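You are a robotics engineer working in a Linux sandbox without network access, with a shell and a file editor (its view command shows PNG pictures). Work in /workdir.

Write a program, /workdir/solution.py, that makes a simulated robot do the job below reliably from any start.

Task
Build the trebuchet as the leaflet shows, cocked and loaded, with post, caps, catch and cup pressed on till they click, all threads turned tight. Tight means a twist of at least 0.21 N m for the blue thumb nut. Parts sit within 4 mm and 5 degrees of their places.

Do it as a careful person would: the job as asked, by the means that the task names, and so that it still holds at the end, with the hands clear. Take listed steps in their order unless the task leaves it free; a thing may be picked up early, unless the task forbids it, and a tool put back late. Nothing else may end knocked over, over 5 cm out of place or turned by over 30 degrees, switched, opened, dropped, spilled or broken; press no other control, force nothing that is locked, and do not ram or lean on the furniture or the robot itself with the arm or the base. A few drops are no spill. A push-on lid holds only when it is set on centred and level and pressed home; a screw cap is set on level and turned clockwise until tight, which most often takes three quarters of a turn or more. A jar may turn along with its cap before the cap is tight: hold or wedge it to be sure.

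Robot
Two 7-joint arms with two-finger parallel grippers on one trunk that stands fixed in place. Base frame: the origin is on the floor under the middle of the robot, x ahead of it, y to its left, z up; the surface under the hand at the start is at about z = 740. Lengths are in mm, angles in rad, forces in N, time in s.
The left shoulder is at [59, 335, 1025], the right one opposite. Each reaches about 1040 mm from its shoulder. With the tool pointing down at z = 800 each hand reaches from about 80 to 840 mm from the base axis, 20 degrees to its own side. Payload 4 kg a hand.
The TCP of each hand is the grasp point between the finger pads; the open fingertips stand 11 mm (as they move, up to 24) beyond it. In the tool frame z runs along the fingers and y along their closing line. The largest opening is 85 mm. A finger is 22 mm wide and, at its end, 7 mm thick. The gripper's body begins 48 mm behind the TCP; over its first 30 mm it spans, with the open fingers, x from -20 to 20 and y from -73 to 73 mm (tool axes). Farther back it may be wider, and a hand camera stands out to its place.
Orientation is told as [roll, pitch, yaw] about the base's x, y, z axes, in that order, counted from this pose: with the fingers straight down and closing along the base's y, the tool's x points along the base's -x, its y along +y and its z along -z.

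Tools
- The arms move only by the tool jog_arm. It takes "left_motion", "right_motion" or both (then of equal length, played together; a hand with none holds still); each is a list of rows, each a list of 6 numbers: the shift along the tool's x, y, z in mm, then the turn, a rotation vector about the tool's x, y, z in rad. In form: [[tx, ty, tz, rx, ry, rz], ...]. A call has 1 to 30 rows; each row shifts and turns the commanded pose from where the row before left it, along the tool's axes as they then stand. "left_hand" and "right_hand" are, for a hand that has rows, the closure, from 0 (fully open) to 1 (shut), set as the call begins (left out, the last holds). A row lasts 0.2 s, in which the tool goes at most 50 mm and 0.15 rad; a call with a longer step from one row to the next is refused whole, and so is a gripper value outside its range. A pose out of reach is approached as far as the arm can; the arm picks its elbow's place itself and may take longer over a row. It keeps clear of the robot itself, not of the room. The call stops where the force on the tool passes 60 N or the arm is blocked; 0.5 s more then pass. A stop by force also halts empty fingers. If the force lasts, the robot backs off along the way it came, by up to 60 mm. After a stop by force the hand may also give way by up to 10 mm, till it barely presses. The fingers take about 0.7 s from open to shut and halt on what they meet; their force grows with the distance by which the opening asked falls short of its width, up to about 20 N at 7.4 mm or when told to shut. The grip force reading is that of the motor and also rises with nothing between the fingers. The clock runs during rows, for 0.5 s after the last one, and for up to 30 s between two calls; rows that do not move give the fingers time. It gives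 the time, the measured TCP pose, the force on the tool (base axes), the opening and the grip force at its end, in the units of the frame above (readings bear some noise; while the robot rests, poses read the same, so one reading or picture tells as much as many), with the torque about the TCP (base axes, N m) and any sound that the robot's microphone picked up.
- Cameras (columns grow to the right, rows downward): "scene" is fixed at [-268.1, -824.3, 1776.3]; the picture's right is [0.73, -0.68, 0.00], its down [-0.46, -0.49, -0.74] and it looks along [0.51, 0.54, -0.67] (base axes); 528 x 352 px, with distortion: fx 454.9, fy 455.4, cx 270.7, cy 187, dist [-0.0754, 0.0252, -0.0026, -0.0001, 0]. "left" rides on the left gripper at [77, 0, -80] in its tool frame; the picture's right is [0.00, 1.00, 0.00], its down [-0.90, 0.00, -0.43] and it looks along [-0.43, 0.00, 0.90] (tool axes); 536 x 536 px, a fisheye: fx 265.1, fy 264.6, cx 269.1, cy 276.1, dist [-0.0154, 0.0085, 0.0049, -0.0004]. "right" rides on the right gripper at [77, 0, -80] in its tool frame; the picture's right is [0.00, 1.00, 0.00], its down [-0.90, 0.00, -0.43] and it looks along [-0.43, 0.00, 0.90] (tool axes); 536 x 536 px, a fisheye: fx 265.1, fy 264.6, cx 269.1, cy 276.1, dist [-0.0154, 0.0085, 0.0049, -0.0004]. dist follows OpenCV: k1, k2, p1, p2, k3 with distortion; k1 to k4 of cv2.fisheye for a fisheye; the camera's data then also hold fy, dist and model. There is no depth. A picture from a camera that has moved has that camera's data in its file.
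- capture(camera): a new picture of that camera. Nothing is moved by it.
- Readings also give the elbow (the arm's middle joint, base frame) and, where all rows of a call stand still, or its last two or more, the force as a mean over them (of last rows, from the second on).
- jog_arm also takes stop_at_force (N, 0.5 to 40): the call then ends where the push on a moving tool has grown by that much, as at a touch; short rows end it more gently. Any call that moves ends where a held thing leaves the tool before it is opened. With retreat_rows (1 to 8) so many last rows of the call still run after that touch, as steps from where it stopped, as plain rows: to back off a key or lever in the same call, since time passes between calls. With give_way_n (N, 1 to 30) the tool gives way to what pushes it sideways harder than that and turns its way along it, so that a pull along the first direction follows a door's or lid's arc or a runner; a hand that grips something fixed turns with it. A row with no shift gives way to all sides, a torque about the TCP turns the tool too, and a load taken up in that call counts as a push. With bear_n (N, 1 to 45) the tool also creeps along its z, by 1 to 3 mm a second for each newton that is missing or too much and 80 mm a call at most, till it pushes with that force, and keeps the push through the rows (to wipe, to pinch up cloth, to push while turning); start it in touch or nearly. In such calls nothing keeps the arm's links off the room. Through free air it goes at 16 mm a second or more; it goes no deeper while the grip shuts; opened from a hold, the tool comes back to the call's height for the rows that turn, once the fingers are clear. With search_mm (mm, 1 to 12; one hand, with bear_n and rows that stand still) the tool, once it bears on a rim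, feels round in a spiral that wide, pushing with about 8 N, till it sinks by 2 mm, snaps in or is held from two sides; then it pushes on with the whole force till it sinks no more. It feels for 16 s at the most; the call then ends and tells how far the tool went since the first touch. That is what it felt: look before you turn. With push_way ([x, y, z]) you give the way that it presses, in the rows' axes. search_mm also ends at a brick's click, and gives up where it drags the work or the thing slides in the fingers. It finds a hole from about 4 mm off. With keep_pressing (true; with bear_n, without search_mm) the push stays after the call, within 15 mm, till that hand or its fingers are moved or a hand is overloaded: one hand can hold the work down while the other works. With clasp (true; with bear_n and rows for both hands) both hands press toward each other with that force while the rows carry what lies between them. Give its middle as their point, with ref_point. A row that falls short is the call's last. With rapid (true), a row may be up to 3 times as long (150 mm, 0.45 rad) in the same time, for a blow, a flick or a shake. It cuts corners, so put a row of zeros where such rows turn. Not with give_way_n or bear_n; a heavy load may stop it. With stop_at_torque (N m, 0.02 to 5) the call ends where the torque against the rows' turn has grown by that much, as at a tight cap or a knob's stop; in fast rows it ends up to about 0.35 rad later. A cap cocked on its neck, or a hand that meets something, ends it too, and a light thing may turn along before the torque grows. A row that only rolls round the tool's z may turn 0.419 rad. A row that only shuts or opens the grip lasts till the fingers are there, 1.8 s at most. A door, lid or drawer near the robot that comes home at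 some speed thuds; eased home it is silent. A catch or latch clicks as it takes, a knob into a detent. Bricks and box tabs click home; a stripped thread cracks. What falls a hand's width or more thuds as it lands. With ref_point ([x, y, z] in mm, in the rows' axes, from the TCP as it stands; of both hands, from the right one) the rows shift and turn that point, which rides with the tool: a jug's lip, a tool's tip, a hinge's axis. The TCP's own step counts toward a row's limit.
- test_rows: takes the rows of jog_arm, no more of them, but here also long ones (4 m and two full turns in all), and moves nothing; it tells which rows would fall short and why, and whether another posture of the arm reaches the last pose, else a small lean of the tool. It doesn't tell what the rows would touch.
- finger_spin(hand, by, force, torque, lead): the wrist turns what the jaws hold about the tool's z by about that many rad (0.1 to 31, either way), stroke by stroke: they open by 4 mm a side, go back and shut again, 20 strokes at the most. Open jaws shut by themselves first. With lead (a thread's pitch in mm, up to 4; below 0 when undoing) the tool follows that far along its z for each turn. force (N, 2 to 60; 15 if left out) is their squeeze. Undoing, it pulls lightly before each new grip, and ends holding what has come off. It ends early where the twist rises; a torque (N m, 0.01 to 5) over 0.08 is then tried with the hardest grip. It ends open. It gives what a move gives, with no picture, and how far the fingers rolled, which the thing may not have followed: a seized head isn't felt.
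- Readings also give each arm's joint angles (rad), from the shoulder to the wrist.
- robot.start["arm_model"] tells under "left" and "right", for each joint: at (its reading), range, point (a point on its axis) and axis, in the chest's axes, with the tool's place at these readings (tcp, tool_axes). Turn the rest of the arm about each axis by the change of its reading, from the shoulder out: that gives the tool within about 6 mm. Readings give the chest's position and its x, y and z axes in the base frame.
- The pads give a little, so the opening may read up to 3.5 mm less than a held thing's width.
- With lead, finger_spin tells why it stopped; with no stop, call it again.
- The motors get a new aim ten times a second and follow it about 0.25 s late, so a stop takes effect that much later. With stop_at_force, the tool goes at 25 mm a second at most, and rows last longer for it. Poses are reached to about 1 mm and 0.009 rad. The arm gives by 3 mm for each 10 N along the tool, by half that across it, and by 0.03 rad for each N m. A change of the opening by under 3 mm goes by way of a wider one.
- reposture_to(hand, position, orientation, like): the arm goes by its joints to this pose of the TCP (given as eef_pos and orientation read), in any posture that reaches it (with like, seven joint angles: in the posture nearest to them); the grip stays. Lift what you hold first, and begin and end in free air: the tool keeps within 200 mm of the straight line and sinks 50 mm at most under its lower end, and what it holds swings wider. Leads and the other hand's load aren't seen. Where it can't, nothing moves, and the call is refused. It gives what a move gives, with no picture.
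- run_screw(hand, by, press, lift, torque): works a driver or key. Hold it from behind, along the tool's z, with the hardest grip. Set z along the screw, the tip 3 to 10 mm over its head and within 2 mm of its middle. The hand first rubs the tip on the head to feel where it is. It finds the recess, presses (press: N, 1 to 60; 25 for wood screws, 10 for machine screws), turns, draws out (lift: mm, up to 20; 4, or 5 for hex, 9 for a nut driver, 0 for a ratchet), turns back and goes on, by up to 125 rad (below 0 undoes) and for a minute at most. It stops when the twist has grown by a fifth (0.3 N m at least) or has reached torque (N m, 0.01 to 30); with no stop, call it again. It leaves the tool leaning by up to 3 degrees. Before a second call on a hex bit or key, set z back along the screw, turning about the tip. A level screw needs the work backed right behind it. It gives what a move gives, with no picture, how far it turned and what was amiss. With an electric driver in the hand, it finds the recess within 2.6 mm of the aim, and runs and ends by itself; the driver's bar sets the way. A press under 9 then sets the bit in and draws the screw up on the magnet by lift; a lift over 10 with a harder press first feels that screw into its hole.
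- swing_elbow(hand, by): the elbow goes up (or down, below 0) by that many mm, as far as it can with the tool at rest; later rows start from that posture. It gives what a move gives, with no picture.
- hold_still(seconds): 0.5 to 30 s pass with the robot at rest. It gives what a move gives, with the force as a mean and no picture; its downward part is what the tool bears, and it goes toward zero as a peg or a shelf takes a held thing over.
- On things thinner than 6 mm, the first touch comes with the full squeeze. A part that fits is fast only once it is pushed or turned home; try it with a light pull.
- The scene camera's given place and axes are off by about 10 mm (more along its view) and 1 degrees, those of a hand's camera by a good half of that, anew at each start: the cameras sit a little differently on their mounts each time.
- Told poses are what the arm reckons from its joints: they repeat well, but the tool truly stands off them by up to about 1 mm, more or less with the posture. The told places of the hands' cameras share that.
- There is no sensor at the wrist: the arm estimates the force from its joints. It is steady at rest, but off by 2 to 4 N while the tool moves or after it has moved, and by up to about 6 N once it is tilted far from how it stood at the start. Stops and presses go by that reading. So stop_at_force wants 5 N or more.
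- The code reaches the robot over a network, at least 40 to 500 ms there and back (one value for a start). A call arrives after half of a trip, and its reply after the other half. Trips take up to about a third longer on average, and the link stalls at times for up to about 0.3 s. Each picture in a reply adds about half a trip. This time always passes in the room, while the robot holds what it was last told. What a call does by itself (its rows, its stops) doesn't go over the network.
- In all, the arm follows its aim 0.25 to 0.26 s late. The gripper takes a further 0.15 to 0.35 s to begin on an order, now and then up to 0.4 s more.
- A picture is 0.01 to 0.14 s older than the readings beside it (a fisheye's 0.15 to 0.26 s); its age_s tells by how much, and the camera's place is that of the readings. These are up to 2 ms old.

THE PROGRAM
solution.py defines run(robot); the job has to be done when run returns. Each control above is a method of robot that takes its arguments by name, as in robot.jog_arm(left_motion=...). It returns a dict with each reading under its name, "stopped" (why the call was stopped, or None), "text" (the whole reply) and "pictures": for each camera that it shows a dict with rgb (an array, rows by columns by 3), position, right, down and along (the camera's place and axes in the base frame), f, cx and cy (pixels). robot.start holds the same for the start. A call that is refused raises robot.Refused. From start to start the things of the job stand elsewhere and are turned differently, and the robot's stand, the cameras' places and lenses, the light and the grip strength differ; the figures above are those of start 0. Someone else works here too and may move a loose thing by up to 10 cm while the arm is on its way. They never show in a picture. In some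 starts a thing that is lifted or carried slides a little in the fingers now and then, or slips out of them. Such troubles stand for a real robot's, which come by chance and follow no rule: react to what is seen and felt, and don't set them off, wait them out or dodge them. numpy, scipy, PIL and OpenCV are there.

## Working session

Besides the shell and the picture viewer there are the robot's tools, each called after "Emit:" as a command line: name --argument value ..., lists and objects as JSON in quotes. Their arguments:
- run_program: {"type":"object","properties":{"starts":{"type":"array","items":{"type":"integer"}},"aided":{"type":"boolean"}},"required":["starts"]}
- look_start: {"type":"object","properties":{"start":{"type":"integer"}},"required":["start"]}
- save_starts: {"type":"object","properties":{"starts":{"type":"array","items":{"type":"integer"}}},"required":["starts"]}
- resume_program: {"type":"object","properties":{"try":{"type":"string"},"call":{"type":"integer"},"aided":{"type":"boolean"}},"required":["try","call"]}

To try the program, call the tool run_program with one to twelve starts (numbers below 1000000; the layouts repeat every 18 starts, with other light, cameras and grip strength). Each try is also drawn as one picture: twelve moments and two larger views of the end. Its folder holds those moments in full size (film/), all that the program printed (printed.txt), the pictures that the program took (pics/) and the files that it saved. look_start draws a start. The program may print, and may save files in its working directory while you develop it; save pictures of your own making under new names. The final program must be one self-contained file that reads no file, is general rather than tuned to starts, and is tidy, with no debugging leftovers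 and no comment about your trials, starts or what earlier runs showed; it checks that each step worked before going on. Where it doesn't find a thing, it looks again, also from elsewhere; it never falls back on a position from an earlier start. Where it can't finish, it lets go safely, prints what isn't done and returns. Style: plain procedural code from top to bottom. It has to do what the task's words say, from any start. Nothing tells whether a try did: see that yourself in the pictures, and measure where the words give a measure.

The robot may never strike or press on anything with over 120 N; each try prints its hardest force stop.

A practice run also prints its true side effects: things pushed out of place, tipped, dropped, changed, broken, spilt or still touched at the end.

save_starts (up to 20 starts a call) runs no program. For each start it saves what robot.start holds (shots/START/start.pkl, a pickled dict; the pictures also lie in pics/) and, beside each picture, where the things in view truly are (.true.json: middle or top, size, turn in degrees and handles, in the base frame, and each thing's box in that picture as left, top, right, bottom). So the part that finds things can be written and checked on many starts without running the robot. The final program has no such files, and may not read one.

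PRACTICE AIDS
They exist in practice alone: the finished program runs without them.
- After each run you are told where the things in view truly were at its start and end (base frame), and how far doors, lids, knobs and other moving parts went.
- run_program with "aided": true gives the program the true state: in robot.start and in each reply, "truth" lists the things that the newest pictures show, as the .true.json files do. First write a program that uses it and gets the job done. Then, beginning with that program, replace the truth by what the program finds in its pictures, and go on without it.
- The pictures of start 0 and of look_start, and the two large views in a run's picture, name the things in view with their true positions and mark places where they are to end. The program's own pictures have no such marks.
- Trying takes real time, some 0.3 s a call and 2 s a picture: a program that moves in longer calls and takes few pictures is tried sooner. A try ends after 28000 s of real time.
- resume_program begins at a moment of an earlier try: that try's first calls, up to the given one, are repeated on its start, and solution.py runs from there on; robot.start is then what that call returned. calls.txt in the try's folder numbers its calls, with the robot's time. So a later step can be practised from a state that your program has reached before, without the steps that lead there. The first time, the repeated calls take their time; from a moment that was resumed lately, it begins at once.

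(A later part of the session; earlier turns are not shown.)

```bash
cd /workdir; ls; ls tries 2>/dev/null | tail -5
```

```text
dev
dev_029
dev_030
dev_031
dev_033
dev_035
dev_036
dev_037
pics
runs
shots
solution.py
start0
tmp
tools
```

```bash
cd /workdir && sed -n 1195,1260p solution.py; sed -n 715,760p solution.py
```

```text
    for winding in (0.7, 2.7, 4.7)[::1 if posture(hand, job['aim'][hand])[3] < 2.7 else -1]:
        travel(job, hand, in_reach(hand, (centre[0], centre[1], z), bearing + SIDE[hand] * winding), above=40, width=85)
        views.append(look(job, hand))
    return views


def search_table(job, thing, views):
    """Seeks a thing all over the work area, first where and how it is likeliest to be."""
    kind, centre, near = thing['kind'], first(job, 'base')['T'][:2, 3], dict(tower='rack', rest='arm').get(thing['kind'])
    near = first(job, near)['T'] if near else None
    T, quality = None, 0.0
    if kind == 'leaflet':
        T, quality = find(job, thing, views, centre + (300, 0), (120, 200))
    elif kind == 'tower' and near is not None:
        seeds = [near @ frame(rx(lean), (0, y, 10)) for y in (-35, 35) for lean in np.arange(-3, 4) * 0.05]
        T, quality = judge(job, thing, views, seeds, LEANING)
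    elif kind == 'rest' and near is not None:
        T, quality = find(job, thing, views, near[:2, 3], (110, 110))
    for tumbled in (False, True)[:1 + (kind in PINCHES)]:
        if quality < GOOD + 0.1 * tumbled and kind != 'rest':
            T, quality = max((T, quality), find(job, thing, views, centre, WORK_AREA, tumbled), key=merit)
    thing['T'] = T if quality > GOOD - 0.1 * (kind not in PINCHES) else None


def seek(job, thing, centre):
    """Looks for a thing that is not where it was: round the centre, then over the whole table."""
    thing['T'] = None
    views = thing['views'] = look_round(job, nearer_hand(centre), centre, 950)
    T, quality = find(job, thing, views, centre, (150, 150), tumbled=True)
    if quality < 0.62:
        T, quality = max((T, quality), find(job, thing, views, centre, (150, 150), tumbled=True, props=PROPS), key=merit)
    if quality > GOOD + 0.1:
        thing['T'] = T
    else:
        search_table(job, thing, views + look_everywhere(job))


def spot_base(job, views, centre):
    """Learns how the table's colour looks to each camera, and gives the base's rough pose, or None."""
    for hand in SIDE:
        job['table'][hand] = table_colour(views[hand])
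        for view in views[hand]:
            view['table'] = job['table'][hand]
    T, quality = find(job, first(job, 'base'), views['left'] + views['right'], centre, (220, 300))
    return T if quality > 0.08 else None


def learn_mount(job, hand, views, seeds, least):
    """Learns from its views of the base how a hand's camera sits. Gives the edges' support, or 0 if under the least."""
    support, mount, T = max([calibrate(views, T) for T in seeds], key=lambda found: found[0])
    if support < least:
        return 0.0
    job['mount'][hand], first(job, 'base')['T'] = mount, T
    for view in views:
        view['cam'] = view['tool'] @ mount
    return support


def survey(job):
    """Finds the base, the cameras' places and all other things. It begins anew if the views of the base disagree."""
    base, centre, pictures = first(job, 'base'), np.array([550.0, 0]), job['robot'].start['pictures']
    T = spot_base(job, {hand: [make_view(pictures[hand], tool(job, hand), opening(job, hand), MOUNT)] for hand in SIDE}, centre)
    park(job, 'left')
    for _ in range(4):
        centre = centre if T is None else T[:2, 3]
        views = {hand: tour(job, hand, centre, OUTLOOKS) for hand in SIDE}
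    best, wide = ranked[0], np.abs(form['skin'][:, :2]).max()
    for T, quality in ranked[:2]:
        for _ in range(2 * (0.1 < quality < 0.8 and quality > 0.6 * best[1])):
            axes = frame(p=apply(T, form['middle']))
            near = [axes @ frame(rz(s * 6 / wide)) @ inv(axes) @ T for s in (-1, 1) if len(ALIKE[kind]) < 20]
            near += [T @ shift(s * by) for s in (-1, 1) for by in (5, 13, 21) if by < max(6, wide / 4)]
            U, better = max(map(attempt, near), key=merit)
            if better < quality + 0.02:
                break
            T, quality = U, better
        best = max(best, (T, quality), key=merit)
    return best


def find(job, thing, views, centre, reach, tumbled=False, props=((np.eye(3), 0),)):
    """Seeks a thing by its colours within reach of the centre, as judge does from seeds.

    The props are slants and heights by which something under it may have raised it."""
    kind, things = thing['kind'], others_than(job, thing)
    rests = [shift(z=z) @ lying(kind, slant @ R) for R in [np.eye(3)] + LOOKS[kind][1] * tumbled for slant, z in props]
    if kind == 'arm':
        rests = [shift(z=12.5) @ lying(kind, np.eye(3))] + rests * tumbled
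    seeds = guesses(kind, views, [evidence(view, kind, things, job['top']) for view in views], things, rests, centre, reach)
    if kind == 'leaflet':
        seeds = [T for T in seeds if T[0, 0] > 0.7]
    if tumbled and kind in TWINS:
        seeds += [T @ TWINS[kind] for T in seeds]
    level, quality = judge(job, thing, views, seeds, FLAT)
    if len(views) > 1 and (kind == 'arm' or tumbled and (quality < 0.6 or kind == 'post')):
        T, better = judge(job, thing, views, seeds, FREE)
        if better > quality + 0.06:
            return T, better
    return level, quality


def plainness(view, T, blockers):
    """How plain the view shows those walls of a cap at T that should be closed, plus the support of its edges."""
    eye, rolls = view['cam'][:3, 3], [T @ shift(z=7.4) @ frame(rx(k * np.pi / 2)) for k in range(4)]
    facing = max(rolls, key=lambda C: C[:3, 2] @ (eye - C[:3, 3]))
    face = apply(facing, grid(np.arange(-14.5, 15), np.arange(-5, 5.5), [7.3])[:, :, 0])
    tone = np.log(sample(view['soft'], pixels(view, face)) + 10)
    busy = np.clip(np.hypot(*map(length, np.gradient(tone, axis=(0, 1)))) / 0.09 - 0.55, 0, 1).ravel()
    seen = ~hidden(face.reshape(-1, 3), eye, blockers + view['fingers'])
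    x, _, z = apply(inv(T), face.reshape(-1, 3)).T
    wall = (z > 1) & ((np.abs(x) > 8) | (z > 12))
    return 0.5 * fit([view], SHAPES['cap'], T, FLAT, blockers)[1] - np.mean(np.where(wall, busy, 0.25) * seen)
```

```bash
cd /workdir && cat dev/t_seek.py; ls runs | tail -14; grep -n "def merit" -A6 solution.py
```

```text
exec(open('/workdir/tools/v.py').read())
import re
def seeks():
    for d in sorted(os.path.dirname(f) for f in glob.glob('/workdir/runs/0[3-9]*/log.txt')):
        run=os.path.basename(d); n=0
        for l in open(d+'/log.txt'):
            m=re.search(r' v(\d+)\]\s+judge (\w+) 3 ',l)
            if m and m.group(2)!='base' and n<int(os.environ.get('N',9)) and not(run[-2:] in('54','55','59') and n>0): n+=1; yield run,int(m.group(1)),m.group(2)
S=[s for s in seeks() if len(sys.argv)<3 or any(k in s[0]+s[2] for k in sys.argv[2:])]
for run,n,kind in S[int(sys.argv[1])::2]:
    job,v=ldrun(run,n); views=[ldrun(run,n-2)[1],ldrun(run,n-1)[1],v]
    c=[t for t in job['things'] if t['kind']==kind and t['T'] is None]
    if not c: continue
    centre=views[1]['tool'][:3,3]; out=''
    for props in ([(np.eye(3),0)],PROPS):
        t0=time.time(); T,q=find(job,c[0],views,centre,(150,150),True,props)
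        tr=[t for t in job['truth'] if KIND.get(t['name'],('',))[0]==kind]
        e=terr(job,kind,T) if T is not None else None
        tl=min(tr,key=lambda t:length(t['centre']-apply(T,SHAPES[kind]['middle'])))['tilt'] if e is not None else None
        out+=f" | q{q:.2f} t{np.degrees(np.arccos(np.clip(T[2,2],-1,1))) if T is not None else 0:.0f}/{tl} e{length(e) if e is not None else -1:.1f} {time.time()-t0:.0f}s"
    print(run[2:].replace('start',''),n,kind,out,flush=True)
038_start147
039_start141
040_start148
040_start149
040_start150
040_start151
040_start152
040_start153
040_start154
040_start155
040_start156
040_start157
040_start158
040_start159
692:def merit(found):
693-    return found[1]
694-
695-
696-def judge(job, thing, views, seeds, sigma):
697-    """Fits a thing from each of the seeds. Gives the best pose, or None, and how well that fits (0 to 1).
698-
```

```bash
cd /workdir && (timeout 400 python3 dev/t_seek.py 0 040_ > tmp/sk0.txt 2>&1 & timeout 400 python3 dev/t_seek.py 1 040_ > tmp/sk1.txt 2>&1; wait); cat tmp/sk0.txt tmp/sk1.txt | cut -c1-140
```

```text
0_148 41 tie  | q0.62 t0/0 e1.2 1s | q0.90 t9/0 e3.1 4s
0_148 44 tie  | q0.82 t14/0 e2.1 3s | q0.85 t14/0 e1.7 3s
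0_148 47 tie  | q0.63 t0/0 e0.9 1s | q0.82 t16/0 e1.7 4s
0_148 50 tie  | q0.81 t16/0 e2.5 2s | q0.82 t16/0 e1.8 4s
0_148 53 tie  | q0.63 t0/0 e1.1 1s | q0.85 t16/0 e1.8 4s
0_149 18 block  | q0.64 t0/0 e1.4 1s | q0.65 t0/0 e2.0 2s
0_149 43 tie  | q0.80 t0/180 e1.9 1s | q0.83 t17/180 e3.0 3s
0_149 48 tie  | q0.77 t90/90 e1.4 1s | q0.64 t73/90 e2.0 3s
0_149 56 tie  | q0.79 t0/0 e1.4 1s | q0.76 t17/0 e3.0 3s
0_150 39 tie  | q0.71 t90/90 e0.9 1s | q0.53 t107/90 e2.1 4s
0_150 42 tie  | q0.73 t90/90 e0.2 1s | q0.83 t96/90 e1.6 4s
0_150 45 tie  | q0.81 t90/90 e0.3 1s | q0.81 t78/90 e2.0 4s
0_150 59 post  | q0.75 t80/80 e0.4 5s | q0.75 t80/80 e0.4 7s
0_150 70 post  | q0.27 t5/9 e1.3 5s | q0.14 t0/9 e22.2 6s
0_151 43 tie  | q0.73 t90/90 e0.7 1s | q0.69 t98/90 e0.7 4s
0_151 57 tie  | q0.66 t90/90 e0.2 1s | q0.68 t90/90 e0.5 3s
0_151 68 post  | q0.61 t0/0 e0.5 3s | q0.29 t0/0 e22.3 6s
0_151 73 post  | q0.78 t87/87 e1.6 4s | q0.78 t87/87 e1.7 6s
0_152 39 tie  | q0.71 t0/0 e1.4 1s | q0.74 t17/0 e3.1 3s
0_152 42 tie  | q0.74 t0/0 e1.5 1s | q0.91 t8/0 e2.9 4s
0_152 45 tie  | q0.78 t0/0 e1.7 1s | q0.78 t17/0 e3.3 3s
0_152 49 tie  | q0.73 t0/0 e1.6 1s | q0.89 t15/0 e1.7 3s
0_152 64 post  | q0.74 t87/87 e2.8 5s | q0.74 t87/87 e2.8 7s
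0_153 40 tie  | q0.76 t0/180 e1.1 1s | q0.69 t17/180 e2.9 3s
0_153 52 post  | q0.50 t0/0 e0.8 5s | q0.51 t0/0 e0.9 8s
0_153 52 post  | q0.50 t0/0 e0.8 5s | q0.51 t0/0 e0.9 8s
0_153 74 cap  | q0.90 t0/0 e0.8 1s | q0.92 t3/0 e1.3 2s
0_154 20 block  | q0.77 t0/0 e0.5 1s | q0.67 t1/0 e1.9 2s
0_156 19 block  | q0.72 t0/0 e0.6 1s | q0.57 t1/0 e2.1 2s
0_156 45 tie  | q0.87 t0/0 e1.4 1s | q0.68 t17/0 e3.2 3s
0_156 52 tie  | q0.74 t0/0 e0.7 1s | q0.74 t17/0 e2.5 3s
0_156 89 disc  | q0.71 t26/30 e2.1 2s | q0.73 t27/30 e1.7 2s
0_156 98 disc  | q0.73 t0/0 e1.2 1s | q0.99 t2/0 e1.3 2s
0_157 39 tie  | q0.82 t0/0 e1.1 1s | q0.65 t17/0 e2.7 3s
0_157 42 tie  | q0.84 t0/0 e1.0 1s | q0.77 t17/0 e2.7 3s
0_157 45 tie  | q0.78 t0/0 e0.9 1s | q0.61 t17/0 e2.9 3s
0_157 74 disc  | q0.23 t0/104 e15.8 1s | q0.48 t103/104 e0.4 2s
0_158 39 tie  | q0.86 t0/0 e0.8 1s | q0.84 t4/0 e1.0 4s
0_158 42 tie  | q0.85 t0/0 e0.7 1s | q0.83 t6/0 e1.2 4s
0_158 45 tie  | q0.81 t0/0 e0.7 1s | q0.77 t17/0 e2.6 3s
0_158 48 tie  | q0.87 t0/0 e0.8 1s | q0.84 t5/0 e1.1 4s
0_158 51 tie  | q0.86 t0/0 e0.8 1s | q0.85 t5/0 e1.2 4s
0_148 41 tie  | q0.62 t0/0 e1.2 1s | q0.90 t9/0 e3.1 4s
0_148 44 tie  | q0.82 t14/0 e2.1 3s | q0.85 t14/0 e1.7 3s
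0_148 47 tie  | q0.63 t0/0 e0.9 1s | q0.82 t16/0 e1.7 4s
0_148 50 tie  | q0.81 t16/0 e2.5 2s | q0.82 t16/0 e1.8 4s
0_149 18 block  | q0.64 t0/0 e1.4 1s | q0.65 t0/0 e2.0 2s
0_149 43 tie  | q0.80 t0/180 e1.9 1s | q0.83 t17/180 e3.0 2s
0_149 48 tie  | q0.77 t90/90 e1.4 1s | q0.64 t73/90 e2.0 3s
0_149 56 tie  | q0.79 t0/0 e1.4 1s | q0.76 t17/0 e3.0 3s
0_149 74 catch  | q0.56 t0/31 e9.6 2s | q0.77 t29/31 e2.0 3s
0_150 39 tie  | q0.71 t90/90 e0.9 1s | q0.53 t107/90 e2.1 4s
0_150 42 tie  | q0.73 t90/90 e0.2 1s | q0.83 t96/90 e1.6 4s
0_150 45 tie  | q0.81 t90/90 e0.3 1s | q0.81 t78/90 e2.0 4s
0_150 59 post  | q0.75 t80/80 e0.4 5s | q0.75 t80/80 e0.4 7s
0_151 43 tie  | q0.73 t90/90 e0.7 1s | q0.69 t98/90 e0.7 4s
0_151 57 tie  | q0.66 t90/90 e0.2 1s | q0.68 t90/90 e0.5 3s
0_151 68 post  | q0.61 t0/0 e0.5 2s | q0.29 t0/0 e22.3 6s
0_151 73 post  | q0.78 t87/87 e1.6 4s | q0.78 t87/87 e1.7 6s
0_151 96 cap  | q0.70 t0/0 e0.6 1s | q0.61 t163/0 e3.3 2s
0_152 39 tie  | q0.71 t0/0 e1.4 1s | q0.74 t17/0 e3.1 3s
0_152 42 tie  | q0.74 t0/0 e1.5 1s | q0.91 t8/0 e2.9 3s
0_152 45 tie  | q0.78 t0/0 e1.7 1s | q0.78 t17/0 e3.3 3s
0_152 49 tie  | q0.73 t0/0 e1.6 1s | q0.89 t15/0 e1.7 3s
0_153 40 tie  | q0.76 t0/180 e1.1 1s | q0.69 t17/180 e2.9 3s
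0_153 52 post  | q0.50 t0/0 e0.8 5s | q0.51 t0/0 e0.9 8s
0_153 52 post  | q0.50 t0/0 e0.8 5s | q0.51 t0/0 e0.9 8s
0_153 74 cap  | q0.90 t0/0 e0.8 1s | q0.92 t3/0 e1.3 2s
0_153 91 disc  | q0.78 t0/0 e0.6 1s | q0.78 t1/0 e0.8 1s
0_155 24 block  | q0.78 t0/0 e0.9 1s | q0.77 t1/0 e1.4 2s
0_156 19 block  | q0.72 t0/0 e0.6 1s | q0.57 t1/0 e2.1 2s
0_156 45 tie  | q0.87 t0/0 e1.4 1s | q0.68 t17/0 e3.2 3s
0_156 52 tie  | q0.74 t0/0 e0.7 2s | q0.74 t17/0 e2.5 3s
0_156 89 disc  | q0.71 t26/30 e2.1 1s | q0.73 t27/30 e1.7 2s
0_157 39 tie  | q0.82 t0/0 e1.1 1s | q0.65 t17/0 e2.7 3s
0_157 42 tie  | q0.84 t0/0 e1.0 1s | q0.77 t17/0 e2.7 3s
0_157 45 tie  | q0.78 t0/0 e0.9 1s | q0.61 t17/0 e2.9 3s
0_157 74 disc  | q0.23 t0/104 e15.8 1s | q0.48 t103/104 e0.4 2s
0_157 74 disc  | q0.23 t0/104 e15.8 1s | q0.48 t103/104 e0.4 2s
0_158 39 tie  | q0.86 t0/0 e0.8 1s | q0.84 t4/0 e1.0 4s
0_158 42 tie  | q0.85 t0/0 e0.7 1s | q0.83 t6/0 e1.2 5s
0_158 45 tie  | q0.81 t0/0 e0.7 1s | q0.77 t17/0 e2.6 3s
0_158 48 tie  | q0.87 t0/0 e0.8 1s | q0.84 t5/0 e1.1 4s
0_159 39 tie  | q0.72 t0/0 e1.1 1s | q0.91 t9/0 e1.6 4s
```

```bash
cd /workdir && grep -n "quality < 0.62" dev/p*.py && sed -i 's/if quality < 0.62:/if quality < 0.6:/' dev/p7_job.py && tools/mk.sh && cp solution.py tmp/solution_041.py
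```

```text
dev/p7_job.py:67:    if quality < 0.62:
1723 solution.py
```

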